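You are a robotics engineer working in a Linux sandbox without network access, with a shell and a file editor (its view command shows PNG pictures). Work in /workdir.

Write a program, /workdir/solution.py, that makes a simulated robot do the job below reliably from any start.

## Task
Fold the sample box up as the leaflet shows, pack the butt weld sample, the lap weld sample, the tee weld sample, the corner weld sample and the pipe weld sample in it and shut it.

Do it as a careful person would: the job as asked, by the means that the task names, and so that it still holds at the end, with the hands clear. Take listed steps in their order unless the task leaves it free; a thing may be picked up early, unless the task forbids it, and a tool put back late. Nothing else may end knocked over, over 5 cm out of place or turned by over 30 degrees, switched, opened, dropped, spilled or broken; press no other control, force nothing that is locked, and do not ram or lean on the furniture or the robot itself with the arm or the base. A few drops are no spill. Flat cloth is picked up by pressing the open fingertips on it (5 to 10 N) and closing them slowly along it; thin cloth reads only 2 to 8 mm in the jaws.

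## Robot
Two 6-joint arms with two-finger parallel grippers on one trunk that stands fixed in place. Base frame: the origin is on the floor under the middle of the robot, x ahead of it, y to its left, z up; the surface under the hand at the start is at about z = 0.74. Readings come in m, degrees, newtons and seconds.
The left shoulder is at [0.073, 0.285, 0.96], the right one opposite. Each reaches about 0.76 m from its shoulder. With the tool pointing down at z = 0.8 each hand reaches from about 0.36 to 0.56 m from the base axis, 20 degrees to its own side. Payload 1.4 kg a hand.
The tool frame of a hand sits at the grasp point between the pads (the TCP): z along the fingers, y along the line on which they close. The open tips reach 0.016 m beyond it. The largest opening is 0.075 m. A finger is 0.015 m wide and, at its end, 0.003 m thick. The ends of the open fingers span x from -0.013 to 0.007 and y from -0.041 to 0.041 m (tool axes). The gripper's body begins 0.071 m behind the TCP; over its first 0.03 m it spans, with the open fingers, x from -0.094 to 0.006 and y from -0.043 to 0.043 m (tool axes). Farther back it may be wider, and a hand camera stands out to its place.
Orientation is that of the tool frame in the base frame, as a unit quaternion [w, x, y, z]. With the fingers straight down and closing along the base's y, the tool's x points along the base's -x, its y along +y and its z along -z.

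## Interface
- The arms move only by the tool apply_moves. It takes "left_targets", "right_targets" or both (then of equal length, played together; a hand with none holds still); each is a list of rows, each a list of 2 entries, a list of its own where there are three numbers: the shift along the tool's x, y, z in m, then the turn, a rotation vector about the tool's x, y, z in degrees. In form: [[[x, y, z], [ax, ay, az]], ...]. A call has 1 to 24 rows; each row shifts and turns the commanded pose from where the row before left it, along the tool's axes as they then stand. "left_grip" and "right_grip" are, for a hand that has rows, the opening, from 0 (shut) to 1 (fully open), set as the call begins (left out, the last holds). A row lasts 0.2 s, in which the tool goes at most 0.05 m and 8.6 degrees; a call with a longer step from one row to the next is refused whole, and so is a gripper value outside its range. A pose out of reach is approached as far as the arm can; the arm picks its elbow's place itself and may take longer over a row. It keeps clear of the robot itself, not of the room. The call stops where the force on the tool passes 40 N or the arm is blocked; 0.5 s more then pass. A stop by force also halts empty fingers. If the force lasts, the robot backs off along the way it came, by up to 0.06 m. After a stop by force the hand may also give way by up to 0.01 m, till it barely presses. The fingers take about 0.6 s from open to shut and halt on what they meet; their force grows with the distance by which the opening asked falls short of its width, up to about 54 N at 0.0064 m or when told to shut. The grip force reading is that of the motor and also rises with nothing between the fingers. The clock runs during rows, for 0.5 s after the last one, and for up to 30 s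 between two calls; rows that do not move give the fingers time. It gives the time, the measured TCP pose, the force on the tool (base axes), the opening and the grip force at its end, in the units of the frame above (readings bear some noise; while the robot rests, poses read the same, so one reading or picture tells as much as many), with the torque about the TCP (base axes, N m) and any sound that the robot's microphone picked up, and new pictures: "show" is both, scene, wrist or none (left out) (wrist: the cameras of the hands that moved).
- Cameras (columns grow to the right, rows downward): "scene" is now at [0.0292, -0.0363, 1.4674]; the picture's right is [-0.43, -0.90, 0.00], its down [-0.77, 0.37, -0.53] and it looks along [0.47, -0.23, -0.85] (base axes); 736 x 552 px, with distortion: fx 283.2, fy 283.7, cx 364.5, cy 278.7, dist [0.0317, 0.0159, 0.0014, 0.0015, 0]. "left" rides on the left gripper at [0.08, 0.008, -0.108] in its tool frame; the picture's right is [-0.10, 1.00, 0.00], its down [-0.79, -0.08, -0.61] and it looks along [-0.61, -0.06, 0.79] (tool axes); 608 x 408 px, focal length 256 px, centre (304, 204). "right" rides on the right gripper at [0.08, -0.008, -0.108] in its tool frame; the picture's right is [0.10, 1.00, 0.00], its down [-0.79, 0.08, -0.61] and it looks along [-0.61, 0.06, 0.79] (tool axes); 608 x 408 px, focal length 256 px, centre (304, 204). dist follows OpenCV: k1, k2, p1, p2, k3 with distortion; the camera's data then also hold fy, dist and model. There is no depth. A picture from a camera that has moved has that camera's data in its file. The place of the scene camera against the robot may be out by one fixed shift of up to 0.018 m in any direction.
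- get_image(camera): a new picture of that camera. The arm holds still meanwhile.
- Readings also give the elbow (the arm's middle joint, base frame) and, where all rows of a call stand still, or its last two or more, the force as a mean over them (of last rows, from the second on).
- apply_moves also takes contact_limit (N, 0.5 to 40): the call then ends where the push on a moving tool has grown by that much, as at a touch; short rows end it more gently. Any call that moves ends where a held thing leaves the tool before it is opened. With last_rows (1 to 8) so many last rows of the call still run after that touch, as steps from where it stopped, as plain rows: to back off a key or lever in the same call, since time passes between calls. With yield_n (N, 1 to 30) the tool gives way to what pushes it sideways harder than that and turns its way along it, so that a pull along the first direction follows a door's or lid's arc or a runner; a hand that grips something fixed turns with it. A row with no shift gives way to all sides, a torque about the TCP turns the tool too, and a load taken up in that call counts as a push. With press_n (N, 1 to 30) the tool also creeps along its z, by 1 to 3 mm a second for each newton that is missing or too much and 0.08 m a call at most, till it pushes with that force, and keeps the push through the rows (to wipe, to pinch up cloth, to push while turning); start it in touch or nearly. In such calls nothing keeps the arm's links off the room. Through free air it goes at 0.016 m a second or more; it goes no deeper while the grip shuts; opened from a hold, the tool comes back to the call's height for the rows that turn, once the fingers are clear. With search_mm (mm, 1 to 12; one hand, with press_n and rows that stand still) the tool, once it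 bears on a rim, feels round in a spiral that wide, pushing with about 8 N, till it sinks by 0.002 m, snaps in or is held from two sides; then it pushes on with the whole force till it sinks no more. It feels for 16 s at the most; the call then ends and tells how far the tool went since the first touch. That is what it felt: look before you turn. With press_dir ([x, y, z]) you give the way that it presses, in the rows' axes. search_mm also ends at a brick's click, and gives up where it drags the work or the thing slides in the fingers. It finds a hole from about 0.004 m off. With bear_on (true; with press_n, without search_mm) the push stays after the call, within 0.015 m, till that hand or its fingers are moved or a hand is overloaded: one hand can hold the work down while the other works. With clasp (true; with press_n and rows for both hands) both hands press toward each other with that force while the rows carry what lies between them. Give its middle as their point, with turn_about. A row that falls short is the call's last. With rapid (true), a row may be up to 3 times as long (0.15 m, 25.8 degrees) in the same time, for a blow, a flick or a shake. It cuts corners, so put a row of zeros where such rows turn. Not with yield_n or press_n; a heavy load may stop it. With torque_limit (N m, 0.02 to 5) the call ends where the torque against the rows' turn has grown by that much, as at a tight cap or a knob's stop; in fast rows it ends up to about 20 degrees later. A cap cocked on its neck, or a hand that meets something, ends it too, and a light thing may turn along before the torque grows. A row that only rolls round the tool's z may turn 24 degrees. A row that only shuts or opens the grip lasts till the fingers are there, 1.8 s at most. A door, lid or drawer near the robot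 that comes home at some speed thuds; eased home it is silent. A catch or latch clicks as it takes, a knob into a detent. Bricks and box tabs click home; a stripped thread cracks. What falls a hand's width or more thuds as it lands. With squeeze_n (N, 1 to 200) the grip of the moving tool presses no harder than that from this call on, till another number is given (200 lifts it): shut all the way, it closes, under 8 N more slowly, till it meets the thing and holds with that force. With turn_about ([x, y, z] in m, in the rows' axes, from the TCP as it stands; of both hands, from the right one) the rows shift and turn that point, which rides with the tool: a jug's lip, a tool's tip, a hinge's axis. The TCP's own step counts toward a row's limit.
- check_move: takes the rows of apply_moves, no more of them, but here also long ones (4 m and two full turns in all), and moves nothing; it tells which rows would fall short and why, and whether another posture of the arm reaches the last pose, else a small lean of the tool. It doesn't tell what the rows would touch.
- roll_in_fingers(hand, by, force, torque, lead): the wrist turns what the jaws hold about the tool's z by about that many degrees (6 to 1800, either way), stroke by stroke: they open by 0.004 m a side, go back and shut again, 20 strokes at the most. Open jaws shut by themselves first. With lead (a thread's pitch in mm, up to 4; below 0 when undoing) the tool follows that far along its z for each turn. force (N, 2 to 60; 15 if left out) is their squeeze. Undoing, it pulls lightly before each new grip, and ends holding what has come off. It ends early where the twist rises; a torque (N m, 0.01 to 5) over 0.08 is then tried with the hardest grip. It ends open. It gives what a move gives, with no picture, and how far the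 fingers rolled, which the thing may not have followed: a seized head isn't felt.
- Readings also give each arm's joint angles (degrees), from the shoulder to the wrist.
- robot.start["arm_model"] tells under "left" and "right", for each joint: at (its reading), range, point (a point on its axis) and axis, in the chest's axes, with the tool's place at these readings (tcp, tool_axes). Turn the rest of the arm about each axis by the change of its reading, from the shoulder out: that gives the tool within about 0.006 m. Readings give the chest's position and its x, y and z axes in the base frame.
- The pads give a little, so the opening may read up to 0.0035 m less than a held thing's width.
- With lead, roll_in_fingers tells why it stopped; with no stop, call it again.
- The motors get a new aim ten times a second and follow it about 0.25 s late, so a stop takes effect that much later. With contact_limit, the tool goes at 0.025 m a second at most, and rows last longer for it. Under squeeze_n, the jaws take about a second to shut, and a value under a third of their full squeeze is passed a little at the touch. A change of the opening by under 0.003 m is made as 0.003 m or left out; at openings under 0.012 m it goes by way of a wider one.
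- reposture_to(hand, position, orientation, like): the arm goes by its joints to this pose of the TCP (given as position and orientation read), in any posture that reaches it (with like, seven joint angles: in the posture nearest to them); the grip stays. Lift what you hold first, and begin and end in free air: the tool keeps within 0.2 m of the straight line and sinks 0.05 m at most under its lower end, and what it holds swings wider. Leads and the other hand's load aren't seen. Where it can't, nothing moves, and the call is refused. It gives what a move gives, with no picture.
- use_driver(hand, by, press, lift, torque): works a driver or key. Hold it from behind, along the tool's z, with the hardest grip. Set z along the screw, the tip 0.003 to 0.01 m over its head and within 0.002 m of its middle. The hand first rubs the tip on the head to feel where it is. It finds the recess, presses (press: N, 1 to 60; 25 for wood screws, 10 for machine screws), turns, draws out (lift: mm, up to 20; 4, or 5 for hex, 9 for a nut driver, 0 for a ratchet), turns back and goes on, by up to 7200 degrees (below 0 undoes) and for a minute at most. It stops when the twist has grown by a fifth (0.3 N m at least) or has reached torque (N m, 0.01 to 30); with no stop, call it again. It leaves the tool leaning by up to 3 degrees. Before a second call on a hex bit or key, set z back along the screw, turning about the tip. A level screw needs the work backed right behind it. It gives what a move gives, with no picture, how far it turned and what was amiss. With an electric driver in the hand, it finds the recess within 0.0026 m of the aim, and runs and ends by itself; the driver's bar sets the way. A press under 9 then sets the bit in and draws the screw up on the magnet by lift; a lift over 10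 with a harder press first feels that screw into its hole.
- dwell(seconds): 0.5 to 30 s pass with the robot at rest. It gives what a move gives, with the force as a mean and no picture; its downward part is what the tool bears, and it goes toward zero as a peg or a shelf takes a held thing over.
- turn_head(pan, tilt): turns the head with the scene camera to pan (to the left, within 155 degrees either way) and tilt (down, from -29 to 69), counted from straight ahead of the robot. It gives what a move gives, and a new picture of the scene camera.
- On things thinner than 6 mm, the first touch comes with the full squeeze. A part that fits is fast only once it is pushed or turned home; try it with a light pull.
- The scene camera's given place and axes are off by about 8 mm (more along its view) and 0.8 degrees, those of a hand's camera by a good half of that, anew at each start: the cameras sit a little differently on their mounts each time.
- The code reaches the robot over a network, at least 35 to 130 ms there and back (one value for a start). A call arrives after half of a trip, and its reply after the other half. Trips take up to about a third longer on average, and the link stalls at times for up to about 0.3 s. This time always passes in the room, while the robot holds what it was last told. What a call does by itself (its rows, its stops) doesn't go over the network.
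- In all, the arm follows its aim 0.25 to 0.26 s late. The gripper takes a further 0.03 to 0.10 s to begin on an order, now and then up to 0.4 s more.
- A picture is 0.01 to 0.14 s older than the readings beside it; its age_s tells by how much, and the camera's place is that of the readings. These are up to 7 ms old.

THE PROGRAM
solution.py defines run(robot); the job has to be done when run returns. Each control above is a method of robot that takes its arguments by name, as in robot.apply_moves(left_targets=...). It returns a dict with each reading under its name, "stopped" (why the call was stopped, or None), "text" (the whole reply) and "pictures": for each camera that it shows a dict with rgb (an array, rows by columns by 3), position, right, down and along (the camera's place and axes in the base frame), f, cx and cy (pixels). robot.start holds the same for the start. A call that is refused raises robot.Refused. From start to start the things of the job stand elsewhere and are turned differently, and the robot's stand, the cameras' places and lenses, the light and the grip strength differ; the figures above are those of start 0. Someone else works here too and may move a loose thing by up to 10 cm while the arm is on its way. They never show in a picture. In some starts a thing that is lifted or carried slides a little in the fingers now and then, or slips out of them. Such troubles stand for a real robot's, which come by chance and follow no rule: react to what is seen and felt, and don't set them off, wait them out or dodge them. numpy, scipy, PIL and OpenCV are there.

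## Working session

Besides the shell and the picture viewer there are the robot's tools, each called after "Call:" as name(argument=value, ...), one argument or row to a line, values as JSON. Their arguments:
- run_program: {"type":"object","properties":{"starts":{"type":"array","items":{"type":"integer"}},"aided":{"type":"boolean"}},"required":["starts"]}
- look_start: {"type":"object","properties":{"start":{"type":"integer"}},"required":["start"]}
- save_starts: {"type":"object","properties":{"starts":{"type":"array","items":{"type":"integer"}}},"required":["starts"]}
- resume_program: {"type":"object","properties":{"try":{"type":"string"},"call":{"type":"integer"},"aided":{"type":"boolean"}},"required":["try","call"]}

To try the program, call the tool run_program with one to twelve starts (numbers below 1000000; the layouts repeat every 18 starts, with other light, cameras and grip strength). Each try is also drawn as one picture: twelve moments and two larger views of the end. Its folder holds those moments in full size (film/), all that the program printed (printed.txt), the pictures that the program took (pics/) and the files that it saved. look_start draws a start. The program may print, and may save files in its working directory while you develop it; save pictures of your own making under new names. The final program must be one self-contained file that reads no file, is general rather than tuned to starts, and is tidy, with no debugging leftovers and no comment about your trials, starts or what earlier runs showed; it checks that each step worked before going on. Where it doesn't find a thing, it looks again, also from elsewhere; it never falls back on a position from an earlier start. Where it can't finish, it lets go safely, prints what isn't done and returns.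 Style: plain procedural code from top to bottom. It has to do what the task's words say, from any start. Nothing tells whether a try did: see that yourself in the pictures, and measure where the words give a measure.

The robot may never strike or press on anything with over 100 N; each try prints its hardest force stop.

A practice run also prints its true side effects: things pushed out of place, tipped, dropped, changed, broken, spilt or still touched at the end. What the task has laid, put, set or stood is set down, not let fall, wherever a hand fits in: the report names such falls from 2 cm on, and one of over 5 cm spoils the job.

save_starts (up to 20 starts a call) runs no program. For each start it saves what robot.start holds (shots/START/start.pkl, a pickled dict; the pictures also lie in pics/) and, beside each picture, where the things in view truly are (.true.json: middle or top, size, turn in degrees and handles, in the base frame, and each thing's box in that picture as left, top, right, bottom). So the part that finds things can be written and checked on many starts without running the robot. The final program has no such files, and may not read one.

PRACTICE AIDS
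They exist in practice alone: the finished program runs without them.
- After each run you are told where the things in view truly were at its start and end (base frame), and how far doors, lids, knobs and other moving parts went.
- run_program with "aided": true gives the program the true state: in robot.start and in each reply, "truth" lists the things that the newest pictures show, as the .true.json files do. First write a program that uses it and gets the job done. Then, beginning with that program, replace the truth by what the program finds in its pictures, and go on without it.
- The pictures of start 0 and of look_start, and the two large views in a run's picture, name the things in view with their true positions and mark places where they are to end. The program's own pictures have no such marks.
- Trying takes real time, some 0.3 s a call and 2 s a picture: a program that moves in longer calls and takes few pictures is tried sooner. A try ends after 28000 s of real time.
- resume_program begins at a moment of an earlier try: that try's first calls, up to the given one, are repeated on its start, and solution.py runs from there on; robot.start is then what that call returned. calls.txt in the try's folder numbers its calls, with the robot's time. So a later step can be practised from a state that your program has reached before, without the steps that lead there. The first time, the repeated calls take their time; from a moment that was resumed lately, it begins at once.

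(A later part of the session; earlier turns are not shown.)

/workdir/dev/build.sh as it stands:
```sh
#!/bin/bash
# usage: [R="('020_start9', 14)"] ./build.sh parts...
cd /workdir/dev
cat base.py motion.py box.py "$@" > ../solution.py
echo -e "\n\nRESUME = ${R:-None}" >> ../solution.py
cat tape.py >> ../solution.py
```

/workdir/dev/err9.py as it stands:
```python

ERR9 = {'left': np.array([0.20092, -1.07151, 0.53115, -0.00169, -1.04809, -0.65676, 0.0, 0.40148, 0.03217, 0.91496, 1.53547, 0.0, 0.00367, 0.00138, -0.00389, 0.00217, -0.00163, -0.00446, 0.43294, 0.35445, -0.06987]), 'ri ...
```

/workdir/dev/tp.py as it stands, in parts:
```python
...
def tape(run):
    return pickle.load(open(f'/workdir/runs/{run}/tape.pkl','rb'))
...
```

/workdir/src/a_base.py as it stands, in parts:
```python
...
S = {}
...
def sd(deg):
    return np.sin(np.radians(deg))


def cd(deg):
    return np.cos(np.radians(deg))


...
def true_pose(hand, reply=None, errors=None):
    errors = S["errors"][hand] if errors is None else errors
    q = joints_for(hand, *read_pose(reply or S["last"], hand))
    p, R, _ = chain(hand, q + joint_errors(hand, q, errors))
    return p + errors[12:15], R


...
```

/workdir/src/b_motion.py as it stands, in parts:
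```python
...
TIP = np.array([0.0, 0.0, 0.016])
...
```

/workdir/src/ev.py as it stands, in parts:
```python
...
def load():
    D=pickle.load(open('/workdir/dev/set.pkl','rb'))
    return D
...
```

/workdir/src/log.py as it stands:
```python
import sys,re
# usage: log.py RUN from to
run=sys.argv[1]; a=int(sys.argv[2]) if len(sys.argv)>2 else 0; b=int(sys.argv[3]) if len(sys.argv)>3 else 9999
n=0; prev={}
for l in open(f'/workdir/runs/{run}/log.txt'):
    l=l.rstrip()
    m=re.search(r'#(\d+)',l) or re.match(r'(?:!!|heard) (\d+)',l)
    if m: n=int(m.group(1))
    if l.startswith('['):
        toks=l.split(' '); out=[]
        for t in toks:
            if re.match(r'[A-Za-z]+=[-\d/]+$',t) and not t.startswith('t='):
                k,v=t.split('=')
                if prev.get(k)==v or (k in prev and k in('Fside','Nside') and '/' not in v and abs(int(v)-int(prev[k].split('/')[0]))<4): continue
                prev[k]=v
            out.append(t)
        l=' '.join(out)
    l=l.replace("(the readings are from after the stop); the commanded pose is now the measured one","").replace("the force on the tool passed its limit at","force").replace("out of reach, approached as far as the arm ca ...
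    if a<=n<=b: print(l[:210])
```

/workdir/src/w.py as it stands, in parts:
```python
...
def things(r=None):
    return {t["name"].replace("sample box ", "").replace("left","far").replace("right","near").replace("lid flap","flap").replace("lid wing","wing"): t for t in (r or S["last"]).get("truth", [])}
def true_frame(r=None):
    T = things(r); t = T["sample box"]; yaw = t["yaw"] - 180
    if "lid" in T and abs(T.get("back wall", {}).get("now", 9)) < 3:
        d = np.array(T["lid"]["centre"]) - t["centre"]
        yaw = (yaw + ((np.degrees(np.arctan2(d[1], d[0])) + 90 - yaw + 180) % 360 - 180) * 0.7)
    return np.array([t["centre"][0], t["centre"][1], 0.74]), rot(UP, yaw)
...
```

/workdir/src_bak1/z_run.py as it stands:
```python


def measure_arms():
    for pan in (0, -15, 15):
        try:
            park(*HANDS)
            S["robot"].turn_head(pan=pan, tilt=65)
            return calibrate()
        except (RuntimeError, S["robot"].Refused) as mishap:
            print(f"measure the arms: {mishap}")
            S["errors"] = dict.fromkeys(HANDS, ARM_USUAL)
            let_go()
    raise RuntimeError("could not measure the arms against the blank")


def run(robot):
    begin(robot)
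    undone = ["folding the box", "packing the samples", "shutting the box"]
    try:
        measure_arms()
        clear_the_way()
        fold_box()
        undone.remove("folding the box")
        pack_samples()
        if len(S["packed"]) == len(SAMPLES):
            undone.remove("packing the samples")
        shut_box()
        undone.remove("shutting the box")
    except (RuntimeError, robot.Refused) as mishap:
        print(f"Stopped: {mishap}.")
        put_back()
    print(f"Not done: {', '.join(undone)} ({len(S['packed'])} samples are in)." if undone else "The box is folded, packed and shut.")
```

```bash
cd /workdir/src; cat > t26.py <<'E'
exec(open('/workdir/src/w.py').read())
# tuck summary: from the call where lid first passes 50 with back wall 90
for run in sys.argv[1:]:
    S.update(pickle.load(open(f'/workdir/runs/{run}/cal.pkl','rb')))
    st,calls=tape(run); A={}; n=0; print('==',run)
    for i,(nm,r) in enumerate(calls):
        if not isinstance(r,dict): continue
        T=things(r)
        if 'sample box' in T: fr=true_frame(r)
        A.update({k:t['now'] for k,t in T.items() if 'now' in t})
        if 'left_width' not in r: continue
        if n or (A.get('lid',0)>50 and A.get('back wall',0)>80):
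            n+=1
            w,th,f=A['back wall'],A['back wall']+A['lid']-90,A['flap']
            C=np.array([-74+53*cd(90-90+w)*1,53*sd(w)+1.3]); C=np.array([-74-53*cd(w),53*sd(w)+1.3])+138*np.array([sd(th),cd(th)])
            d=np.array([sd(th+f),cd(th+f)]); E=C+44.2*d
            p,R=true_pose('left',r); tip=1000*fr[1].T@(p+R@TIP-fr[0]); rel=tip[1:]-C
            pr,Rr=true_pose('right',r); tr=1000*fr[1].T@(pr+Rr@TIP-fr[0])
            Fl=fr[1].T@r['left_wrist_force']; Fr=fr[1].T@r['right_wrist_force']
            print(f"{i+1} w{w:.0f} th{th:.0f} f{f:.0f} dir{th+f:.0f} end({E[0]:.0f},{E[1]:.0f}) tip({tip[1]:.0f},{tip[2]:.0f}) along{rel@d:.0f} off{rel@[-d[1],d[0]]:.0f} F({Fl[1]:.0f},{Fl[2]:.0f}) | rz{tr[2]:.0f} F({Fr[1]:.0f},{Fr[2]:.0f})")
            if n>=7: break
E
python3 t26.py 061_start1 061_start3 061_start4 061_start5 061_start6 061_start7 061_start11 061_start14 061_start15 2>&1 | tail -80
```

```text
== 061_start1
== 061_start3
399 w90 th62 f59 dir121 end(86,96) tip(88,107) along39 off10 F(1,-0) | rz60 F(-2,3)
400 w90 th62 f59 dir121 end(87,96) tip(75,101) along32 off-2 F(1,1) | rz60 F(-2,2)
401 w90 th63 f80 dir143 end(75,81) tip(63,91) along29 off-4 F(2,1) | rz60 F(-3,2)
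402 w86 th66 f98 dir165 end(61,67) tip(53,78) along31 off-5 F(3,1) | rz57 F(-3,2)
403 w86 th74 f101 dir175 end(59,49) tip(52,60) along32 off-5 F(2,2) | rz55 F(-1,-0)
404 w89 th78 f103 dir181 end(59,40) tip(54,56) along28 off-5 F(3,-1) | rz48 F(-3,6)
405 w88 th83 f93 dir176 end(64,28) tip(45,79) along-8 off-15 F(0,1) | rz45 F(-3,2)
== 061_start4
640 w90 th62 f59 dir121 end(86,96) tip(90,112) along40 off15 F(-0,0) | rz61 F(-3,2)
641 w90 th62 f59 dir121 end(86,96) tip(78,105) along32 off4 F(-0,2) | rz61 F(-3,3)
642 w90 th62 f80 dir142 end(75,84) tip(66,94) along30 off-1 F(2,1) | rz60 F(-3,2)
643 w87 th65 f98 dir163 end(62,71) tip(56,84) along30 off-1 F(2,1) | rz59 F(-3,2)
644 w86 th70 f103 dir173 end(57,58) tip(56,63) along39 off-0 F(2,3) | rz55 F(-1,0)
645 w87 th80 f101 dir181 end(58,34) tip(58,59) along20 off-0 F(3,-1) | rz47 F(-4,6)
646 w87 th84 f91 dir176 end(64,24) tip(51,84) along-16 off-8 F(-0,-0) | rz44 F(-3,3)
== 061_start5
364 w90 th59 f59 dir119 end(84,104) tip(82,121) along34 off14 F(1,0) | rz64 F(-2,4)
365 w90 th60 f59 dir119 end(84,103) tip(69,114) along26 off2 F(0,0) | rz64 F(-2,4)
366 w90 th60 f86 dir145 end(70,88) tip(58,103) along25 off-2 F(4,2) | rz63 F(-4,3)
367 w86 th63 f102 dir166 end(56,74) tip(49,90) along26 off-3 F(4,1) | rz60 F(-4,2)
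368 w86 th69 f110 dir179 end(52,59) tip(49,72) along31 off-3 F(3,2) | rz56 F(-0,1)
369 w90 th72 f117 dir189 end(51,53) tip(50,68) along29 off-3 F(3,-2) | rz53 F(-5,7)
370 w90 th78 f98 dir176 end(64,39) tip(41,95) along-13 off-20 F(1,1) | rz49 F(-3,4)
== 061_start6
== 061_start7
379 w90 th60 f59 dir119 end(84,103) tip(91,120) along42 off18 F(0,0) | rz62 F(-1,2)
380 w90 th60 f59 dir119 end(85,102) tip(79,114) along34 off7 F(0,1) | rz62 F(-3,3)
381 w90 th60 f76 dir136 end(76,92) tip(67,103) along30 off1 F(2,1) | rz62 F(-2,3)
382 w87 th62 f95 dir157 end(63,77) tip(58,91) along29 off1 F(2,2) | rz60 F(-3,2)
383 w85 th65 f103 dir168 end(56,68) tip(57,71) along42 off1 F(3,1) | rz58 F(-1,2)
384 w86 th77 f99 dir176 end(60,41) tip(60,67) along18 off1 F(4,-0) | rz48 F(-3,6)
385 w87 th81 f93 dir174 end(64,32) tip(52,91) along-15 off-6 F(0,-0) | rz46 F(-3,4)
== 061_start11
372 w90 th60 f59 dir119 end(84,102) tip(95,113) along48 off14 F(1,-0) | rz62 F(-2,2)
373 w90 th60 f60 dir120 end(85,100) tip(83,103) along41 off2 F(0,0) | rz62 F(-2,2)
374 w90 th61 f84 dir145 end(72,85) tip(71,92) along38 off3 F(1,1) | rz61 F(-2,2)
375 w87 th63 f98 dir161 end(61,74) tip(63,83) along37 off4 F(3,1) | rz60 F(-2,2)
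376 w86 th72 f103 dir175 end(57,52) tip(62,62) along35 off5 F(2,3) | rz56 F(-1,0)
377 w90 th75 f109 dir184 end(57,45) tip(63,57) along32 off5 F(2,-2) | rz50 F(-4,7)
378 w90 th81 f97 dir178 end(64,32) tip(55,84) along-8 off-7 F(1,1) | rz46 F(-3,3)
== 061_start14
405 w90 th56 f59 dir115 end(81,112) tip(86,113) along48 off2 F(0,0) | rz63 F(-2,3)
406 w90 th56 f67 dir123 end(78,107) tip(78,103) along46 off-3 F(2,1) | rz63 F(-3,3)
407 w90 th56 f90 dir146 end(66,94) tip(65,90) along47 off-3 F(3,0) | rz63 F(-4,5)
408 w90 th57 f107 dir164 end(53,87) tip(53,82) along49 off-2 F(3,1) | rz62 F(-2,3)
409 w85 th63 f103 dir166 end(54,75) tip(51,62) along56 off-7 F(3,1) | rz58 F(-1,1)
410 w90 th64 f110 dir174 end(55,71) tip(52,57) along57 off-5 F(2,-2) | rz58 F(-6,9)
411 w90 th61 f91 dir152 end(68,82) tip(66,70) along54 off-8 F(5,-4) | rz61 F(-10,13)
== 061_start15
```

```bash
cd /workdir/src; python3 t26.py 062_start{0,1,10,13,27,14,4,6,2} 2>&1 | tail -80
```

```text
== 062_start0
607 w90 th65 f59 dir124 end(88,88) tip(90,114) along31 off22 F(1,0) | rz59 F(-3,1)
608 w90 th65 f59 dir124 end(88,88) tip(79,108) along25 off11 F(0,-1) | rz59 F(-2,2)
609 w90 th66 f66 dir131 end(85,82) tip(65,100) along17 off0 F(3,1) | rz59 F(-3,3)
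610 w87 th68 f86 dir154 end(70,67) tip(59,93) along16 off1 F(5,1) | rz57 F(-6,4)
611 w86 th71 f88 dir159 end(69,58) tip(58,87) along14 off1 F(8,9) | rz55 F(-7,8)
612 w90 th71 f94 dir164 end(68,58) tip(66,70) along32 off1 F(7,6) | rz56 F(-7,12)
613 w90 th71 f94 dir164 end(69,58) tip(83,67) along39 off16 F(-1,-0) | rz58 F(-6,9)
== 062_start1
364 w90 th60 f59 dir119 end(85,102) tip(95,110) along49 off12 F(2,-1) | rz62 F(-2,2)
365 w90 th60 f59 dir119 end(85,101) tip(83,105) along41 off2 F(0,-1) | rz62 F(-2,3)
366 w90 th60 f78 dir138 end(76,90) tip(69,97) along35 off0 F(2,2) | rz61 F(-2,4)
367 w90 th61 f94 dir155 end(65,82) tip(61,91) along34 off-0 F(3,1) | rz61 F(-4,3)
368 w86 th71 f86 dir157 end(70,58) tip(61,79) along21 off0 F(4,3) | rz53 F(-4,6)
369 w88 th71 f89 dir160 end(70,58) tip(68,65) along37 off0 F(4,3) | rz54 F(-6,10)
370 w90 th80 f60 dir140 end(90,45) tip(86,65) along27 off10 F(-1,1) | rz47 F(-1,2)
== 062_start10
341 w90 th65 f59 dir124 end(88,88) tip(91,109) along35 off19 F(1,-0) | rz58 F(-3,3)
342 w90 th65 f59 dir124 end(88,88) tip(79,106) along26 off10 F(0,0) | rz58 F(-3,2)
343 w90 th65 f72 dir137 end(82,80) tip(65,97) along20 off-1 F(4,0) | rz58 F(-3,3)
344 w86 th68 f87 dir155 end(69,65) tip(56,92) along14 off-0 F(4,3) | rz57 F(-3,1)
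345 w86 th71 f89 dir160 end(68,58) tip(60,78) along23 off-0 F(6,4) | rz55 F(-8,7)
346 w90 th71 f95 dir165 end(68,57) tip(65,68) along33 off0 F(5,7) | rz56 F(-8,12)
347 w90 th71 f94 dir165 end(68,57) tip(83,64) along42 off16 F(-1,-0) | rz57 F(-6,7)
== 062_start13
382 w90 th62 f58 dir120 end(86,97) tip(94,110) along44 off15 F(1,-0) | rz61 F(-2,3)
383 w90 th62 f58 dir120 end(86,97) tip(81,104) along36 off3 F(0,-0) | rz61 F(-3,3)
384 w90 th62 f75 dir137 end(79,86) tip(69,96) along31 off-1 F(2,1) | rz61 F(-2,2)
385 w88 th64 f93 dir157 end(66,73) tip(58,91) along25 off-0 F(2,2) | rz59 F(-1,2)
386 w86 th71 f86 dir157 end(70,58) tip(61,77) along23 off-0 F(4,3) | rz54 F(-6,6)
387 w90 th71 f92 dir162 end(70,58) tip(68,64) along38 off-0 F(5,3) | rz55 F(-7,11)
388 w90 th81 f60 dir140 end(91,42) tip(88,62) along26 off11 F(-0,-1) | rz48 F(-2,3)
== 062_start27
334 w90 th63 f60 dir123 end(87,92) tip(92,112) along38 off20 F(1,0) | rz60 F(-2,3)
335 w90 th64 f60 dir123 end(87,92) tip(81,107) along31 off9 F(1,0) | rz60 F(-3,1)
336 w90 th64 f71 dir134 end(82,84) tip(66,99) along23 off-0 F(3,1) | rz60 F(-3,3)
337 w86 th67 f89 dir156 end(67,68) tip(56,93) along17 off-0 F(2,1) | rz58 F(-2,2)
338 w86 th71 f88 dir159 end(68,58) tip(60,79) along21 off-0 F(5,3) | rz55 F(-5,8)
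339 w90 th71 f94 dir165 end(68,57) tip(66,67) along35 off-0 F(3,3) | rz56 F(-7,12)
340 w90 th71 f94 dir164 end(68,58) tip(86,66) along40 off19 F(-0,0) | rz57 F(-5,8)
== 062_start14
419 w90 th57 f59 dir116 end(82,109) tip(89,113) along49 off6 F(-0,-1) | rz65 F(-2,2)
420 w90 th58 f64 dir121 end(81,105) tip(78,107) along40 off0 F(1,-0) | rz65 F(-1,2)
421 w90 th58 f84 dir142 end(70,93) tip(64,100) along35 off-1 F(3,1) | rz64 F(-1,3)
422 w86 th61 f99 dir160 end(58,79) tip(53,93) along29 off-1 F(2,1) | rz62 F(-2,3)
423 w86 th72 f101 dir173 end(59,53) tip(56,76) along21 off-0 F(3,1) | rz53 F(-3,4)
424 w87 th85 f91 dir176 end(64,23) tip(61,65) along2 off-0 F(2,2) | rz41 F(-0,4)
425 w87 th85 f91 dir176 end(64,23) tip(82,68) along1 off21 F(-0,-0) | rz43 F(-1,0)
== 062_start4
376 w90 th60 f58 dir118 end(84,104) tip(86,108) along43 off5 F(1,-1) | rz63 F(-2,2)
377 w90 th60 f67 dir127 end(81,97) tip(74,102) along36 off-1 F(2,1) | rz63 F(-2,2)
378 w90 th60 f89 dir149 end(69,86) tip(61,95) along32 off-2 F(3,1) | rz63 F(-3,2)
379 w85 th64 f99 dir163 end(59,72) tip(52,89) along26 off-2 F(3,2) | rz60 F(-2,2)
380 w86 th72 f107 dir179 end(54,53) tip(53,72) along25 off-1 F(3,-1) | rz54 F(-4,6)
381 w87 th86 f90 dir176 end(64,20) tip(61,57) along7 off-1 F(2,1) | rz42 F(-1,6)
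382 w87 th86 f90 dir176 end(64,19) tip(81,64) along1 off19 F(-1,-0) | rz43 F(-0,2)
== 062_start6
370 w90 th62 f59 dir121 end(86,97) tip(96,113) along44 off19 F(1,-1) | rz61 F(-2,2)
371 w90 th62 f59 dir121 end(86,96) tip(85,108) along37 off9 F(0,1) | rz61 F(-2,2)
372 w90 th62 f74 dir137 end(79,86) tip(70,100) along29 off3 F(2,2) | rz61 F(-3,2)
373 w86 th65 f93 dir158 end(64,72) tip(60,94) along22 off4 F(3,2) | rz59 F(-2,1)
374 w86 th75 f94 dir169 end(65,46) tip(65,76) along15 off6 F(3,0) | rz50 F(-3,6)
375 w88 th90 f88 dir177 end(64,11) tip(67,64) along-9 off5 F(0,2) | rz37 F(-1,4)
376 w88 th90 f88 dir177 end(64,11) tip(89,67) along-11 off27 F(-1,-0) | rz39 F(-1,1)
== 062_start2
952 w90 th60 f58 dir118 end(84,104) tip(92,108) along49 off7 F(1,-1) | rz63 F(-2,3)
953 w90 th60 f64 dir124 end(82,99) tip(82,101) along44 off1 F(2,-1) | rz63 F(-2,2)
954 w90 th60 f87 dir146 end(70,88) tip(68,93) along39 off2 F(2,2) | rz63 F(-3,2)
955 w87 th63 f98 dir161 end(61,75) tip(58,88) along31 off2 F(2,1) | rz60 F(-2,2)
956 w86 th73 f100 dir174 end(59,50) tip(60,71) along24 off3 F(4,0) | rz52 F(-3,4)
957 w87 th85 f91 dir176 end(64,21) tip(66,59) along7 off4 F(0,0) | rz42 F(-1,6)
958 w87 th86 f90 dir176 end(64,20) tip(86,63) along3 off25 F(-2,-1) | rz43 F(-1,1)
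```

```bash
cd /workdir/src; cat g_pick.py j_pack.py z_run.py
```

```text
def hand_balls(pose, opening):
    """Centres and radii of balls that stand for the right hand and its wrist; the first fifty are the fingers."""
    slices = ((0.014, -0.009, 0.003), (0.002, -0.023, 0.006), (-0.014, -0.039, 0.01), (-0.034, -0.058, 0.016), (-0.056, -0.082, 0.026))
    balls = [(x, side * (opening + thick) / 2, z, thick / 2) for z, front, thick in slices for x in np.linspace(front, 0.005 - thick / 2, 5) for side in (-1, 1)]
    balls += [(x, y, -0.087, 0.016) for x in np.linspace(-0.08, -0.008, 4) for y in np.linspace(-0.033, 0.033, 4)]
    balls = np.array(balls + [(0.08, -0.008, -0.108, 0.022), (0.04, -0.005, -0.108, 0.01), (-0.044, 0, -0.125, 0.04), (-0.044, 0, -0.165, 0.04)])
    centres, q = pose[0] + balls[:, :3] @ pose[1].T, joints_for("right", *pose)
    pitch = q[1:4].sum() - 90
    motor = centres[-1] + 0.055 * np.array([sd(pitch) * cd(q[0]), sd(pitch) * sd(q[0]), cd(pitch)])
    return np.vstack([centres, motor]), np.r_[balls[:, 3], 0.042]


def box_points(frame, angles):
    """Points all over the box's panels."""
    points = []
    for name in PANELS:
        corners = outline(name, angles)
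        rim = np.concatenate([np.linspace(a, b, int(np.linalg.norm(b - a) / 0.012) + 2) for a, b in zip(corners, np.roll(corners, 1, 0))])
        points += [rim, rim[::2] * 0.66 + corners.mean(0) * 0.34, rim[::4] * 0.3 + corners.mean(0) * 0.7]
    return frame[0] + np.concatenate(points) @ frame[1].T


def obstacles(near, spare):
    """Balls that stand for the raised parts of the box near a place and for all loose samples but one."""
    points = box_points(S["frame"], S["angles"])
    balls = [(*p, 0.003) for p in points if p[2] > TABLE + 0.012 and apart(p, near) < 0.25]
    balls += [(*(other["foot"] + [s * cd(other["yaw"]), s * sd(other["yaw"]), 0.008]), 0.021)
              for other in S["samples"] if other is not spare for s in (-0.011, 0.011)]
    return np.array(balls + [(0, 0, 0, 0)])


def wall_gap(pose, opening):
    """How far the right hand stays from the wall along the table's right edge."""
    centres, radii = hand_balls(pose, opening)
    return (centres[:, 1] - radii).min() - S["table_edge"] + 0.012


def clearance(pose, opening, balls):
    """How far the right hand stays from these balls, the table, the robot's platform and, on its way in too, the wall."""
    centres, radii = hand_balls(pose, opening)
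    x, _, z = centres.T
    return min((cdist(centres, balls[:, :3]) - radii[:, None] - balls[:, 3]).min(), (z - radii)[50:].min() - TABLE,
               (np.maximum(x - 0.16, z - 0.865) - radii).min(), wall_gap(pose, opening) - max(0, 0.03 * pose[1][1, 2]))


def bearing(point):
    return np.degrees(np.arctan2(point[1] + 0.3, point[0] - 0.06))


def tip_on(foot, heading, tilt):
    """Where the fingers' lowest corner goes so that the pads lie about the middle of a sample."""
    return foot - (0.011 - 0.00024 * tilt) * np.array([cd(heading), sd(heading), 0])


def plan_grip(sample, liked=None, spare=None):
    """The best way to take a sample: heading, tilt, opening, and what speaks against it."""
    balls, plans = obstacles(sample["foot"], spare or sample), []
    for heading in sample["yaw"] + np.arange(0, 360, 10):
        askew = 0 if sample["kind"] == "pipe" else abs((heading - sample["yaw"] + 90) % 180 - 90)
        for tilt in (4, 12, 20, 28, 35, 41, 45):
            pose = leaning(tip_on(sample["foot"], heading, tilt), heading, tilt)
            room = margin("right", *pose)
            if room > 1 and margin("right", pose[0] - 0.07 * pose[1][:, 2], pose[1]) > 1:
                opening = 0.073 if askew >= 15 else 0.058 if wall_gap(pose, 0.058) > 0.008 else 0.05
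                cost = abs(tilt - 20) / 50 + min(askew / 20, 1 + (90 - askew) / 20) + max(0, 10 - room) / 15
                cost += 200 * max(0, 0.01 - clearance(pose, opening, balls)) + abs((heading - bearing(sample["foot"]) + 180) % 360 - 180) / 400
                cost += sum(0.4 + 0.8 * (cd(heading - tried) > cd(25)) for foot, tried in S["misses"] if apart(foot, sample["foot"]) < 0.025)
                plans.append((heading, tilt, opening, cost + (0 if liked is None else 0.3 * (1 - cd(heading - liked)))))
    return min(plans, key=lambda plan: plan[-1], default=(bearing(sample["foot"]), 45, 0.073, np.inf))


def travel(goal, height=0.9):
    """Aims that take the right hand up to height, across and over to goal."""
    (p, R, _), (q, Q) = S["aim"]["right"], goal[:2]
    p, q = np.r_[p[:2], max(p[2], height)], np.r_[q[:2], max(q[2], height)]
    halfway = chain("right", (joints_for("right", p, R) + joints_for("right", q, Q)) / 2)[1]
    return [(p, R), ((p + q) / 2, halfway), (q, Q), goal]


def look_at(sample, heading, tilt):
    """Hover over a sample and measure it anew."""
    tip = tip_on(sample["foot"], heading, tilt)
    for extra in range(0, 60, 5):
        pose = leaning(tip + 0.02 * UP, heading, min(tilt + extra, 50), 0.07 + max(0, tilt + extra - 50) / 300)
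        if margin("right", *pose) > 3:
            break
    pose[0][1] += max(0, 0.012 - wall_gap(pose, 0.075))
    near = apart(pose[0], S["aim"]["right"][0]) < 0.12 and sample["foot"][1] < S["frame"][0][1] - 0.38
    r = go(right=pose if near else travel(pose), grips={"right": 1}, show="wrist", rest=3)
    prepare(r["pictures"]["right"])
    seen = fit_sample(hand_camera("right", r), sample["foot"], 0.028)
    if seen["quality"] < 0.4:
        S["misses"].append((sample["foot"], heading))
        raise RuntimeError("it is not where it was seen")
    sample.update(seen)


def draw_near(sample):
    """Press the shut fingertips on a sample that lies too far off for a grip, with the hand on its side, and slide it nearer."""
    def reaching(back, height, press=0):
        return sample["foot"] + (0.008 - back) * ahead + height * UP - R @ TIP, R, np.r_[-press * UP, np.cross(R @ TIP, -press * UP)]

    ahead = rot(UP, bearing(sample["foot"]) - 4)[:, 0]
    R = axes(ahead * sd(56) - UP * cd(56), np.cross(UP, ahead))
    go(right=[reaching(0.08, 0.11), reaching(0, 0.045)], grips={"right": 0}, squeeze_n=30, rest=1)
    go(right=reaching(0, 0.009), step=0.004)
    height = tip_of("right")[2] - sample["foot"][2]
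    go(right=[reaching(0, height, 5), reaching(0.08, height, 5)], step=0.008)
    go(right=[reaching(0.08, height), reaching(0.1, 0.11)], step=0.015, rest=0)
    sample["foot"] = sample["foot"] - 0.07 * ahead


def pick(sample):
    """Take a sample and lift it a little."""
    heading, tilt, *_ = plan_grip(sample)
    for _ in range(5):
        before, liked = sample["foot"], heading
        look_at(sample, heading, tilt)
        heading, tilt, opening, cost = plan_grip(sample, liked)
        if cost == np.inf:
            draw_near(sample)
        elif apart(before, sample["foot"]) < 0.006 and cd(heading - liked) > cd(25):
            break
    tip = tip_on(sample["foot"], heading, tilt)
    S["misses"].append((sample["foot"], heading))
    go(right=leaning(tip + 0.012 * UP, heading, tilt, 0.03), grips={"right": opening / 0.075}, step=0.025, rest=1)
    go(right=[leaning(tip + 0.01 * UP, heading, tilt), leaning(tip - 0.002 * UP, heading, tilt)], step=0.005)
    if tip_of("right")[2] > tip[2] + 0.013:
        raise RuntimeError("the fingers landed on something")
    width = shut("right", leaning(tip - 0.001 * UP, heading, tilt), 45)
    S["hold"] = dict(foot=sample["foot"], heading=heading, tilt=tilt, width=width)
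    go(right=leaning(tip + 0.025 * UP, heading, tilt), step=0.01)
    check_hold()
    S["misses"].pop()


def holding():
    return S["hold"] is not None and S["last"]["right_width"] > 0.0015


def check_hold():
    if not holding():
        raise RuntimeError("the fingers are empty")


def set_down(foot, heading, tilt, height):
    """Carry what the right hand holds at this height to foot, set it down and let go."""
    tip = tip_on(np.asarray(foot), heading, tilt)
    go(right=travel(leaning(tip + (height - tip[2]) * UP, heading, tilt), height), step=0.03, rest=0)
    go(right=leaning(tip + 0.012 * UP, heading, tilt), step=0.015, rest=1)
    check_hold()
    go(right=leaning(tip - 0.002 * UP, heading, tilt), step=0.005)
    S["hold"] = None
    go(right=leaning(tip, heading, tilt), grips={"right": min(1, (S["last"]["right_width"] + 0.011) / 0.075)}, rest=3)
    go(right=[leaning(tip + 0.03 * UP, heading, tilt), leaning(tip + 0.085 * UP, heading, tilt)], step=0.02, rest=0)


def distance_to(mask):
    return CELL * cv2.distanceTransform((~mask).astype(np.uint8), cv2.DIST_L2, 5)


def room_from_blank(places):
    """For each cell of the table, how far it is from the flat blank at any of these places."""
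    swept = np.zeros(CELLS, np.uint8)
    for origin, B in map(frame_of, places):
        for name in PANELS:
            cv2.fillPoly(swept, [np.int32(((origin + outline(name, {}) @ B.T)[:, :2] - CORNER)[:, ::-1] / CELL)], 1)
    return distance_to(swept > 0)


def cell_of(point):
    return tuple(np.round((np.asarray(point)[:2] - CORNER) / CELL).astype(int))


def free_spot(sample, room):
    """A level place near the right arm that is clear of the blank, the wall and the other samples."""
    x, y = CORNER[:, None, None] + CELL * np.indices(CELLS)
    wood, plate = (distance_to(cv2.morphologyEx(S[key].astype(np.uint8), cv2.MORPH_CLOSE, np.ones((5, 5))) == 0) for key in ("wood", "plate"))
    crowd = np.min([np.hypot(x - other["foot"][0], y - other["foot"][1]) for other in S["samples"] if other is not sample] + [np.ones(CELLS)], axis=0)
    lacks = (0.034 - np.maximum(wood, plate), 0.056 - room, 0.072 - crowd, S["table_edge"] + 0.055 - y, 0.27 - x, np.hypot(x - 0.06, y + 0.3) - 0.52)
    cost = 30 * np.maximum(lacks, 0).sum(0) + 0.3 * np.hypot(x - sample["foot"][0], y - sample["foot"][1]) - np.minimum(crowd, 0.1)
    cell = np.unravel_index(cost.argmin(), CELLS)
    return np.array([x[cell], y[cell], TABLE + PLATE * (plate[cell] > wood[cell])])


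def set_aside(sample, room):
    """Put the held sample down on a free spot, lying so that it is easy to take again."""
    foot, hold = free_spot(sample, room), S["hold"]
    heading, tilt, *_ = plan_grip(dict(sample, foot=foot, kind="pipe"), spare=sample)
    set_down(foot, heading, max(tilt, min(hold["tilt"], 35) - 8), 0.79)
    sample.update(foot=foot, yaw=sample["yaw"] + heading - hold["heading"])


def blank_room():
    """How far each cell is from all places that the flat blank takes or passes."""
    start = place_of(S["frame"])
    return room_from_blank([start + share * (FLAT_PLACE - start) for share in np.linspace(0, 1, 7)] + [NEAR_PLACE, WORK_PLACE, (0.335, 0.125, 0), (0.362, 0.135, 0)])


def find_samples():
    """Note the loose samples, looking in more directions where some are missing."""
    found, count = [], len(SAMPLES) - len(S["packed"])
    for heading in (0, -22, 25, 55):
        for sample in sweep_for_samples(heading) if len(found) < count and (heading >= 0 or S["table_edge"] < -0.52) else []:
            if is_loose(sample) and all(apart(sample["foot"], other["foot"]) > 0.035 for other in found):
                found.append(sample)
    S["samples"] = sorted(found, key=lambda sample: -sample["quality"])[:count]


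def is_loose(sample):
    """Whether this may be a sample that is yet to be packed, and not a part of the other things on the table."""
    u, v, _ = S["frame"][1].T @ (sample["foot"] - S["frame"][0])
    packed = angle("front wall") > 60 and abs(u) < 0.095 and abs(v) < 0.08
    return not packed and (sample["foot"][1] < S["sample_side"] or S["bare"][cell_of(sample["foot"])] > 0.015)


def clear_the_way():
    """Set aside every sample that lies on the blank or where it is to go."""
    map_ground(scene_camera())
    S["bare"], S["sample_side"] = distance_to(~S["wood"]), S["frame"][0][1] - 0.17
    find_samples()
    room = blank_room()
    for _ in range(12):
        in_way = [sample for sample in S["samples"] if room[cell_of(sample["foot"])] < 0.04]
        if not in_way:
            return park("right")
        try:
            sample = min(in_way, key=lambda sample: sample["foot"][1])
            pick(sample)
            set_aside(sample, room)
        except MISHAPS as mishap:
            print(f"set a sample aside: {mishap}")
            put_back()
            find_samples()
    raise RuntimeError("could not clear the blank")


def cloth_in_view(cam):
    """The cells of the orange cloth, how far each is from the blank, and how far inside the cloth."""
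    orange = cv2.morphologyEx(from_above(cam, (cam["tint"] > 0.9).astype(np.uint8), TABLE + 0.005), cv2.MORPH_OPEN, np.ones((3, 3)))
    _, labels, stats, _ = cv2.connectedComponentsWithStats(orange)
    cloth = (stats[labels, -1] > 500) & (orange > 0)
    return CORNER + CELL * np.argwhere(cloth), room_from_blank([place_of(S["frame"])])[cloth], distance_to(~cloth)[cloth]


def free_from_cloth():
    """Where the cloth's corner lies on or under the blank, hold the blank down and draw the corner off it, or it would be dragged along."""
    for _ in range(3):
        cells, gap, depth = cloth_in_view(scene_camera())
        if (gap < 0.007).sum() < 12:
            return
        corner = cells[gap < 0.007].mean(0)
        spot = np.r_[cells[(np.hypot(*(cells - corner).T) + 5 * np.maximum(0.024 - gap, 0) + 3 * np.maximum(0.012 - depth, 0)).argmin()], TABLE]
        way, heading, hold = 0.05 * np.r_[unit(cells.mean(0) - corner), 0], bearing(spot), on_table([0, 0.02, 0])
        try:
            go(left=[raised("left"), pressing("left", hold, 0.14), pressing("left", hold, 0.015)], grips={"left": 0, "right": 0.45}, squeeze_n=30,
               right=travel(leaning(spot + 0.04 * UP, heading, 28)), rest=0)
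            go(left=pressing("left", hold, -0.002), right=leaning(spot + 0.002 * UP, heading, 28), step=0.004)
            go(left=pressing("left", hold, 0, 12))
            shut("right", leaning(spot + 0.002 * UP, heading, 28), 30)
            go(right=[leaning(spot + 0.5 * way + 0.02 * UP, heading, 34), leaning(spot + way + 0.025 * UP, heading, 40)], step=0.008)
            go(right=S["aim"]["right"], grips={"right": 0.45}, rest=3)
            go(left=pressing("left", hold, 0.05), right=leaning(spot + 0.5 * way + 0.08 * UP, heading, 40), step=0.015, rest=0)
            park(*HANDS)
            overlook("left")
            park("left")
        except MISHAPS as mishap:
            print(f"draw the cloth off: {mishap}")
            let_go()


def put_back():
    """Take a sample that is still held back to where it lay, or else lower it till it rests; then let go."""
    try:
        if holding():
            set_down(S["hold"]["foot"], S["hold"]["heading"], S["hold"]["tilt"], 0.885 if angle("back wall") else 0.79)
    except MISHAPS:
        with suppress(*MISHAPS):
            if holding():
                go(right=(np.r_[true_pose("right")[0][:2], TABLE + 0.014], true_pose("right")[1]), step=0.01, contact_limit=12)
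    S["hold"] = None
    let_go()


def free_slot(half):
    """The place (u, v) in the box that has the most room for a sample of these half sizes, the corners first."""
    def crowding(slot):
        return sum(max(0, (half + other + [0.01, 0.004] - abs(slot - place)).min()) for place, other in S["packed"])
    edge = 0.066 - half[0]
    return min(np.array([(edge, 0.024), (-edge, 0.024), (edge, -0.033), (-edge, -0.033), (0, -0.004), (0, 0.024), (0, -0.033)]), key=crowding)


def over_box():
    return at([0, -0.05, 0.135], [0.12, sd(22), -cd(22)], [0, -1, 0])


def check_contents():
    """Look into the box: forget each place that turns out empty, and note a sample that lies at none of them."""
    go(right=travel(over_box(), 0.86), show="wrist", rest=3)
    if not see_box("right"):
        overlook("right", BACK_WALL)
        go(right=over_box(), show="wrist", rest=3)
    cam = hand_camera("right", S["last"])
    floor = np.mgrid[-0.08:0.081:0.003, -0.06:0.052:0.003].reshape(2, -1).T
    pixels = project(cam, [on_table([u, v, 0.012]) for u, v in floor])
    steel = floor[map_coordinates(prepare(cam)["tint"], pixels.T[::-1], order=0, mode="nearest") < 0.22]
    S["packed"] = [(place, half) for place, half in S["packed"] if (abs(steel - place) < half + 0.005).all(1).sum() > 15]
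    for place, half in S["packed"]:
        steel = steel[(abs(steel - place) > half + 0.014).any(1)]
    if len(steel) > 50 and len(S["packed"]) + len(S["samples"]) < len(SAMPLES):
        S["packed"].append((np.median(steel, axis=0), np.array([0.026, 0.026])))


def put_in_box(sample):
    """Carry the held sample over the lid and set it down in the box."""
    hold = S["hold"]
    go(right=travel(over_box(), 0.885), step=0.03, show="wrist", rest=3)
    check_hold()
    look("right")
    half = np.array([0.025, 0.018] if hold["width"] > 0.042 else [0.018 if hold["width"] < 0.02 else hold["width"] / 2, 0.025])
    slot = free_slot(half)
    foot, heading = on_table([*slot, CARD]), place_of(S["frame"])[2] + 90
    tilts = np.arange(np.clip(hold["tilt"] - 12, 18, 28), 34, 2)
    tilt = next((t for t in tilts if margin("right", *leaning(tip_on(foot, heading, t) + 0.07 * UP, heading, t)) > 6), tilts[-1])
    set_down(foot, heading, tilt, TABLE + 0.075)
    S["packed"].append((slot, half))
    S["samples"] = [other for other in S["samples"] if other is not sample]
    check_contents()


def take_stock():
    """Find the box and the samples anew, in it and around it."""
    S["samples"] = []
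    find_box("right", BACK_WALL)
    set_box_ready()
    check_contents()
    find_samples()


def pack_samples():
    """Put the samples into the box, the handiest first."""
    for _ in range(20):
        try:
            if not S["samples"] and len(S["packed"]) < len(SAMPLES):
                take_stock()
            if not S["samples"]:
                break
            sample = min(S["samples"], key=lambda sample: plan_grip(sample)[-1])
            pick(sample)
            put_in_box(sample)
        except MISHAPS as mishap:
            print(f"pack a sample: {mishap}")
            put_back()
            S["samples"] = []
    park("right")


def measure_arms():
    for pan in (0, -15, 15):
        try:
            park(*HANDS)
            ask("turn_head", pan=pan, tilt=65)
            return calibrate()
        except MISHAPS as mishap:
            print(f"measure the arms: {mishap}")
            S["errors"] = dict.fromkeys(HANDS, ARM_USUAL)
            let_go()
    raise RuntimeError("could not measure the arms against the blank")


def run(robot):
    begin(robot)
    undone = ["folding the box", "packing the samples", "shutting the box"]
    try:
        measure_arms()
        clear_the_way()
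        free_from_cloth()
        fold_box()
        undone.remove("folding the box")
        pack_samples()
        if len(S["packed"]) == len(SAMPLES):
            undone.remove("packing the samples")
        shut_box()
        undone.remove("shutting the box")
    except MISHAPS as mishap:
        print(f"Stopped: {mishap}.")
        put_back()
    print(f"Not done: {', '.join(undone)} ({len(S['packed'])} samples are in)." if undone else "The box is folded, packed and shut.")
```

```bash
cd /workdir/src; python3 log.py 062_start2 | grep -n -i -E "sample|!!|tee" | head -70; python3 log.py 062_start15 | tail -40
```

```text
2:  samples edge -0.576 tee(743,-466,2,y72,q0.86)~13 lap(653,-421,5,y60,q0.85)~10 pipe(388,-351,0,y0,q0.76)~3 butt(431,-418,3,y144,q0.68)~6 corner(441,-543,6,y36,q0.54)~6
18:!! 105 stopped in row 2 (left hand): force 40 N  []
57:pack a sample: the fingers are empty
61:  samples edge -0.576 tee(743,-466,3,y72,q0.85)~13
62:pack a sample: the fingers are empty
66:  samples edge -0.576 tee(743,-467,2,y72,q0.85)~12
67:pack a sample: the fingers are empty
71:  samples edge -0.576 tee(745,-467,1,y72,q0.84)~11
72:pack a sample: the fingers are empty
76:  samples edge -0.576 tee(744,-468,1,y72,q0.86)~12
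77:pack a sample: the fingers are empty
81:  samples edge -0.576 tee(743,-466,2,y72,q0.85)~13
82:!! 514 stopped in row 4 (right hand): force 40 N  []
83:pack a sample: the fingers are empty
87:  samples edge -0.576 tee(744,-466,1,y72,q0.82)~12
88:!! 558 stopped in row 4 (right hand): force 40 N  []
89:pack a sample: the fingers are empty
93:  samples edge -0.576 tee(747,-468,0,y72,q0.85)~9
94:pack a sample: the fingers are empty
98:  samples edge -0.576 tee(746,-467,1,y72,q0.85)~12
99:pack a sample: the fingers are empty
103:  samples edge -0.576 tee(748,-467,1,y72,q0.83)~11
104:pack a sample: the fingers are empty
108:  samples edge -0.576 tee(745,-467,2,y72,q0.84)~13
109:pack a sample: the fingers are empty
113:  samples edge -0.576 tee(746,-468,2,y72,q0.83)~12
114:pack a sample: the fingers are empty
118:  samples edge -0.576 tee(746,-467,2,y72,q0.86)~12
119:pack a sample: the fingers are empty
123:  samples edge -0.576 tee(747,-468,1,y72,q0.86)~12
124:pack a sample: the fingers are empty
128:  samples edge -0.576 tee(748,-468,1,y72,q0.84)~11
129:pack a sample: the fingers are empty
133:  samples edge -0.576 tee(747,-468,1,y72,q0.85)~12
134:pack a sample: the fingers are empty
137:Not done: packing the samples (4 samples are in).
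[r BAD -39/-0.12] #435 t=1065 box=(347,128,-2.1) err=(23,-198,16.9)
pack a sample: the box is not where it was
[r BAD -28/-0.07] #440 t=1073 box=(347,128,-2.1) err=(23,-198,16.9)
[r BAD -5/-0.02] #441 t=1078 box=(347,128,-2.1) err=(23,-198,16.9)
[r BAD -42/-0.13] #442 t=1081 box=(347,128,-2.1) err=(23,-198,16.9)
pack a sample: the box is not where it was
[r BAD -28/-0.07] #447 t=1090 box=(347,128,-2.1) err=(23,-198,16.9)
[r BAD -7/-0.03] #448 t=1094 box=(347,128,-2.1) err=(23,-198,16.9)
[r BAD -40/-0.12] #449 t=1098 box=(347,128,-2.1) err=(23,-198,16.9)
pack a sample: the box is not where it was
[r BAD -28/-0.07] #454 t=1106 box=(347,128,-2.1) err=(23,-198,16.9)
[r BAD -2/-0.01] #455 t=1110 box=(347,128,-2.1) err=(23,-198,16.9)
[r BAD -34/-0.11] #456 t=1114 box=(347,128,-2.1) err=(23,-198,16.9)
pack a sample: the box is not where it was
[r BAD -36/-0.09] #461 t=1122 box=(347,128,-2.1) err=(23,-198,16.9)
[r BAD -11/-0.04] #462 t=1127 box=(347,128,-2.1) err=(23,-198,16.9)
[r BAD -37/-0.11] #463 t=1130 box=(347,128,-2.1) err=(23,-198,16.9)
pack a sample: the box is not where it was
[r BAD -38/-0.10] #468 t=1138 box=(347,128,-2.1) err=(23,-198,16.9)
[r BAD -6/-0.02] #469 t=1143 box=(347,128,-2.1) err=(23,-198,16.9)
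[r BAD -41/-0.12] #470 t=1146 box=(347,128,-2.1) err=(23,-198,16.9)
pack a sample: the box is not where it was
[r BAD -14/-0.05] #474 t=1154 box=(347,128,-2.1) err=(23,-198,16.9)
[r BAD 17/0.12] #475 t=1160 box=(347,128,-2.1) err=(23,-198,16.9)
[r BAD -13/-0.08] #476 t=1164 box=(347,128,-2.1) err=(23,-198,16.9)
shut the lid: the box is not where it was
[r BAD -9/-0.03] #481 t=1173 box=(347,128,-2.1) err=(23,-198,16.9)
[r BAD 18/0.13] #482 t=1179 box=(347,128,-2.1) err=(23,-198,16.9)
[r BAD -9/-0.05] #483 t=1183 box=(347,128,-2.1) err=(23,-198,16.9)
shut the lid: the box is not where it was
[r BAD -11/-0.04] #488 t=1192 box=(347,128,-2.1) err=(23,-198,16.9)
[r BAD 19/0.13] #489 t=1198 box=(347,128,-2.1) err=(23,-198,16.9)
[r BAD -14/-0.07] #490 t=1202 box=(347,128,-2.1) err=(23,-198,16.9)
shut the lid: the box is not where it was
[r BAD -6/-0.02] #495 t=1212 box=(347,128,-2.1) err=(23,-198,16.9)
[r BAD 25/0.17] #496 t=1217 box=(347,128,-2.1) err=(23,-198,16.9)
[r BAD -10/-0.06] #497 t=1221 box=(347,128,-2.1) err=(23,-198,16.9)
shut the lid: the box is not where it was
Stopped: could not shut the lid.
Not done: packing the samples, shutting the box (3 samples are in).
```

```bash
cd /workdir/src; cat t24.py; cat x4.py; cat build.sh; sed -n 1,157p dev.py
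```

```text
exec(open('/workdir/src/w.py').read())
run=sys.argv[1]; S.update(pickle.load(open(f'/workdir/runs/{run}/cal.pkl','rb')))
st,calls=tape(run)
for i in range(int(sys.argv[2]),int(sys.argv[3])+1):
    r=calls[i-1][1]
    if not isinstance(r,dict) or 'right_width' not in r: continue
    p,R=true_pose('right',r); T=[t for t in r.get('truth',[]) if sys.argv[4] in t['name']]
    print(i,list(r.get('pictures') or ''),np.round(1000*(p+R@TIP)),'head %.0f tilt %.0f'%(np.degrees(np.arctan2(-R[1,0],-R[0,0])),np.degrees(np.arccos(-R[2,2]))),'w%.1f'%(1000*r['right_width']),'F',np.round(r['right_wrist_force']),[(np.round(1000*np.array(t['centre'])),t.get('tilt')) for t in T])


def run(robot):
    restore(robot, '055_start9', flap=55)
    overlook("right", LID_STATES)
    shut_box()
#!/bin/bash
# usage: [R="('020_start9', 14)"] ./build.sh extra parts...
cd /workdir/src
cat [a-n]_*.py "$@" > ../solution.py
echo -e "\n\nRESUME = ${R:-None}" >> ../solution.py
cat dev.py >> ../solution.py
python3 -m py_compile ../solution.py


import pickle, os, sys, io, traceback


class Tape:
    def __init__(self, robot, resume):
        self.robot, self.Refused, self.n, self.old = robot, robot.Refused, 0, []
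        self.start = robot.start
        if resume:
            self.out, sys.stdout = sys.stdout, io.StringIO()
            self.start, old = pickle.load(open(f"/workdir/runs/{resume[0]}/tape.pkl", "rb"))
            self.old = old[:resume[1]]
        self.calls = []

    def __getattr__(self, name):
        def call(**k):
            self.n += 1
            if self.n <= len(self.old):
                was, r = self.old[self.n - 1]
                assert was == name, (self.n, was, name)
                if self.n == len(self.old):
                    sys.stdout = self.out
                    print("=========== resumed at", self.n)
            else:
                try:
                    r = getattr(self.robot, name)(**k)
                except self.Refused as e:
                    r = str(e)
            self.calls.append((name, r))
            if isinstance(r, str):
                print("!! refused", r[:150])
                raise self.Refused(r)
            if r.get("stopped") or "out of reach" in r["text"]:
                print("!!", self.n, r["stopped"], [l[:160] for l in r["text"].split("\n") if "out of reach" in l])
            if r.get("heard"):
                print("heard", self.n, r["heard"])
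            if r.get("truth"):
                TRUTH.update({short(t["name"]): dict(t, call=self.n) for t in r["truth"]})
            r = dict(r)
            if r.get("pictures"):
                r["pictures"] = {k: dict(c) for k, c in r["pictures"].items()}
            return r
        return call


TRUTH = {}


def short(name):
    return name.replace("sample box ", "").replace("left", "far").replace("right", "near").replace("lid flap", "flap").replace("lid wing", "wing").replace(" weld sample", "")


def true_place():
    t = TRUTH["sample box"]
    yaw = t["yaw"] % 360 - 180
    if "lid" in TRUTH and TRUTH["lid"]["call"] == t["call"] and abs(TRUTH.get("back wall", {}).get("now", 9)) < 3:
        d = np.array(TRUTH["lid"]["centre"]) - t["centre"]
        yaw += ((np.degrees(np.arctan2(d[1], d[0])) + 90 - yaw + 180) % 360 - 180) * 0.7
    return np.array([t["centre"][0], t["centre"][1], yaw])


def abbr(n):
    return n.replace('far ', 'F').replace('near ', 'N').replace(' wall', 'W').replace('front ear', 'fe').replace('back ear', 'be').replace('wall ', '')


def state(tag, hands=()):
    r = S["last"]
    out = f"[{tag}] #{S['robot'].n} t={r['time_s']:.0f}"
    if "frame" in S:
        p = place_of(S["frame"])
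        out += f" box=({1000 * p[0]:.0f},{1000 * p[1]:.0f},{p[2]:.1f})"
        if "sample box" in TRUTH:
            d = p - true_place()
            out += f" err=({1000 * d[0]:.0f},{1000 * d[1]:.0f},{d[2]:.1f})" + (f" TILT{TRUTH['sample box']['tilt']}" if TRUTH['sample box']['tilt'] > 1 else "")
    for n in PANELS:
        a, t = S["angles"].get(n, 0), TRUTH.get(n, {}).get("now")
        if abs(a) > 2 or (t and abs(t) > 2):
            out += f" {abbr(n)}={a:.0f}" + (f"/{t:.0f}" if t is not None and abs(t - a) > 2.5 else "")
    for h in hands:
        o, B = S["frame"]
        p, R = true_pose(h)
        cp, cR, _ = S["aim"][h]
        out += f"\n      {h[0]} tip={np.round(B.T @ (p + R @ TIP - o) * 1000, 1)} aim={np.round(B.T @ (cp + cR @ TIP - o) * 1000)} rot={np.round(B.T @ np.degrees(Rot.from_matrix(R @ cR.T).as_rotvec()), 1)} F={np.round(B.T @ r[h + '_wrist_force'], 1)} w={r[h + '_width']} m={margin(h, cp, cR):.0f}"
    print(out)


def sample_text(s):
    out = f"{s['kind']}({1000 * s['foot'][0]:.0f},{1000 * s['foot'][1]:.0f},{1000 * s['foot'][2] - 740:.0f},y{s['yaw'] % 180:.0f},q{s['quality']:.2f})"
    known = [(apart(TRUTH[n]["centre"], s["foot"]), n) for n in SAMPLES if n in TRUTH]
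    if known:
        d, n = min(known)
        out += f"~{n[:3] if n != s['kind'] else ''}{1000 * d:.0f}"
    return out


def show_samples():
    print("  samples", f"edge {S['table_edge']:.3f}", *map(sample_text, S["samples"]))


def spy(name, after):
    inner = globals().get(name)
    if inner is None:
        return

    def outer(*a, **k):
        r = inner(*a, **k)
        after(r, *a, **k)
        return r
    globals()[name] = outer


def spy_agreement(r, cam, frame, angles, only=None):
    if only is None:
        S["q"] = r


spy("agreement", spy_agreement)
spy("see_box", lambda r, hand, *free: state(f"{hand[0]} {'ok' if r else 'BAD'} {S['q'][0]:.0f}/{S['q'][1]:.2f}"))
spy("pick", lambda r, sample: print(f"  pick #{S['robot'].n}", sample_text(sample), {k: round(float(v), 4) for k, v in S["hold"].items() if k != "foot"}))
spy("set_down", lambda r, foot, heading, tilt, height: print(f"  down #{S['robot'].n}", np.round(foot, 3), round(heading), round(tilt)))
spy("check_contents", lambda r: print("  contents", len(S["packed"]), S.get("steel")))
spy("drag", lambda r, place: print("  dragged to", place))
spy("find_samples", lambda r: show_samples())
spy("calibrate", lambda r: state("cal"))
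job = run


def run(robot):
    screen, sys.stdout = sys.stdout, open("log.txt", "w")
    tape = Tape(robot, RESUME)
    try:
        job(tape)
    except Exception:
        traceback.print_exc(file=sys.stdout)
    finally:
        if tape.n <= len(tape.old) and tape.old:
            print(sys.stdout.getvalue()[-1500:], file=tape.out)
        sys.stdout.flush()
        print(open("log.txt").read().splitlines()[-1][:100], file=screen)
        pickle.dump((tape.start, tape.calls), open("tape.pkl", "wb"))
        pickle.dump({k: v for k, v in S.items() if k in ("errors", "scene_fix")}, open("cal.pkl", "wb"))


def restore(robot, run, **angles):
    begin(robot)
    S.update(pickle.load(open(f"/workdir/runs/{run}/cal.pkl", "rb")))
    for hand in HANDS:
        resync(hand)
        anchor(hand)
    park(*HANDS)
    robot.get_image(camera="scene")
    S["angles"] = {n: 89 for n in PANELS if n.endswith(("side", "ear", "wing"))}
    S["angles"].update({"front wall": 88, "wall top": 79, "inner wall": 100}, **angles)
    S["angles"].update({n: TRUTH[n]["now"] for n in PANELS if "now" in TRUTH.get(n, {})})
    S["frame"] = frame_of(true_place())
    S["table_edge"] = -0.43
```

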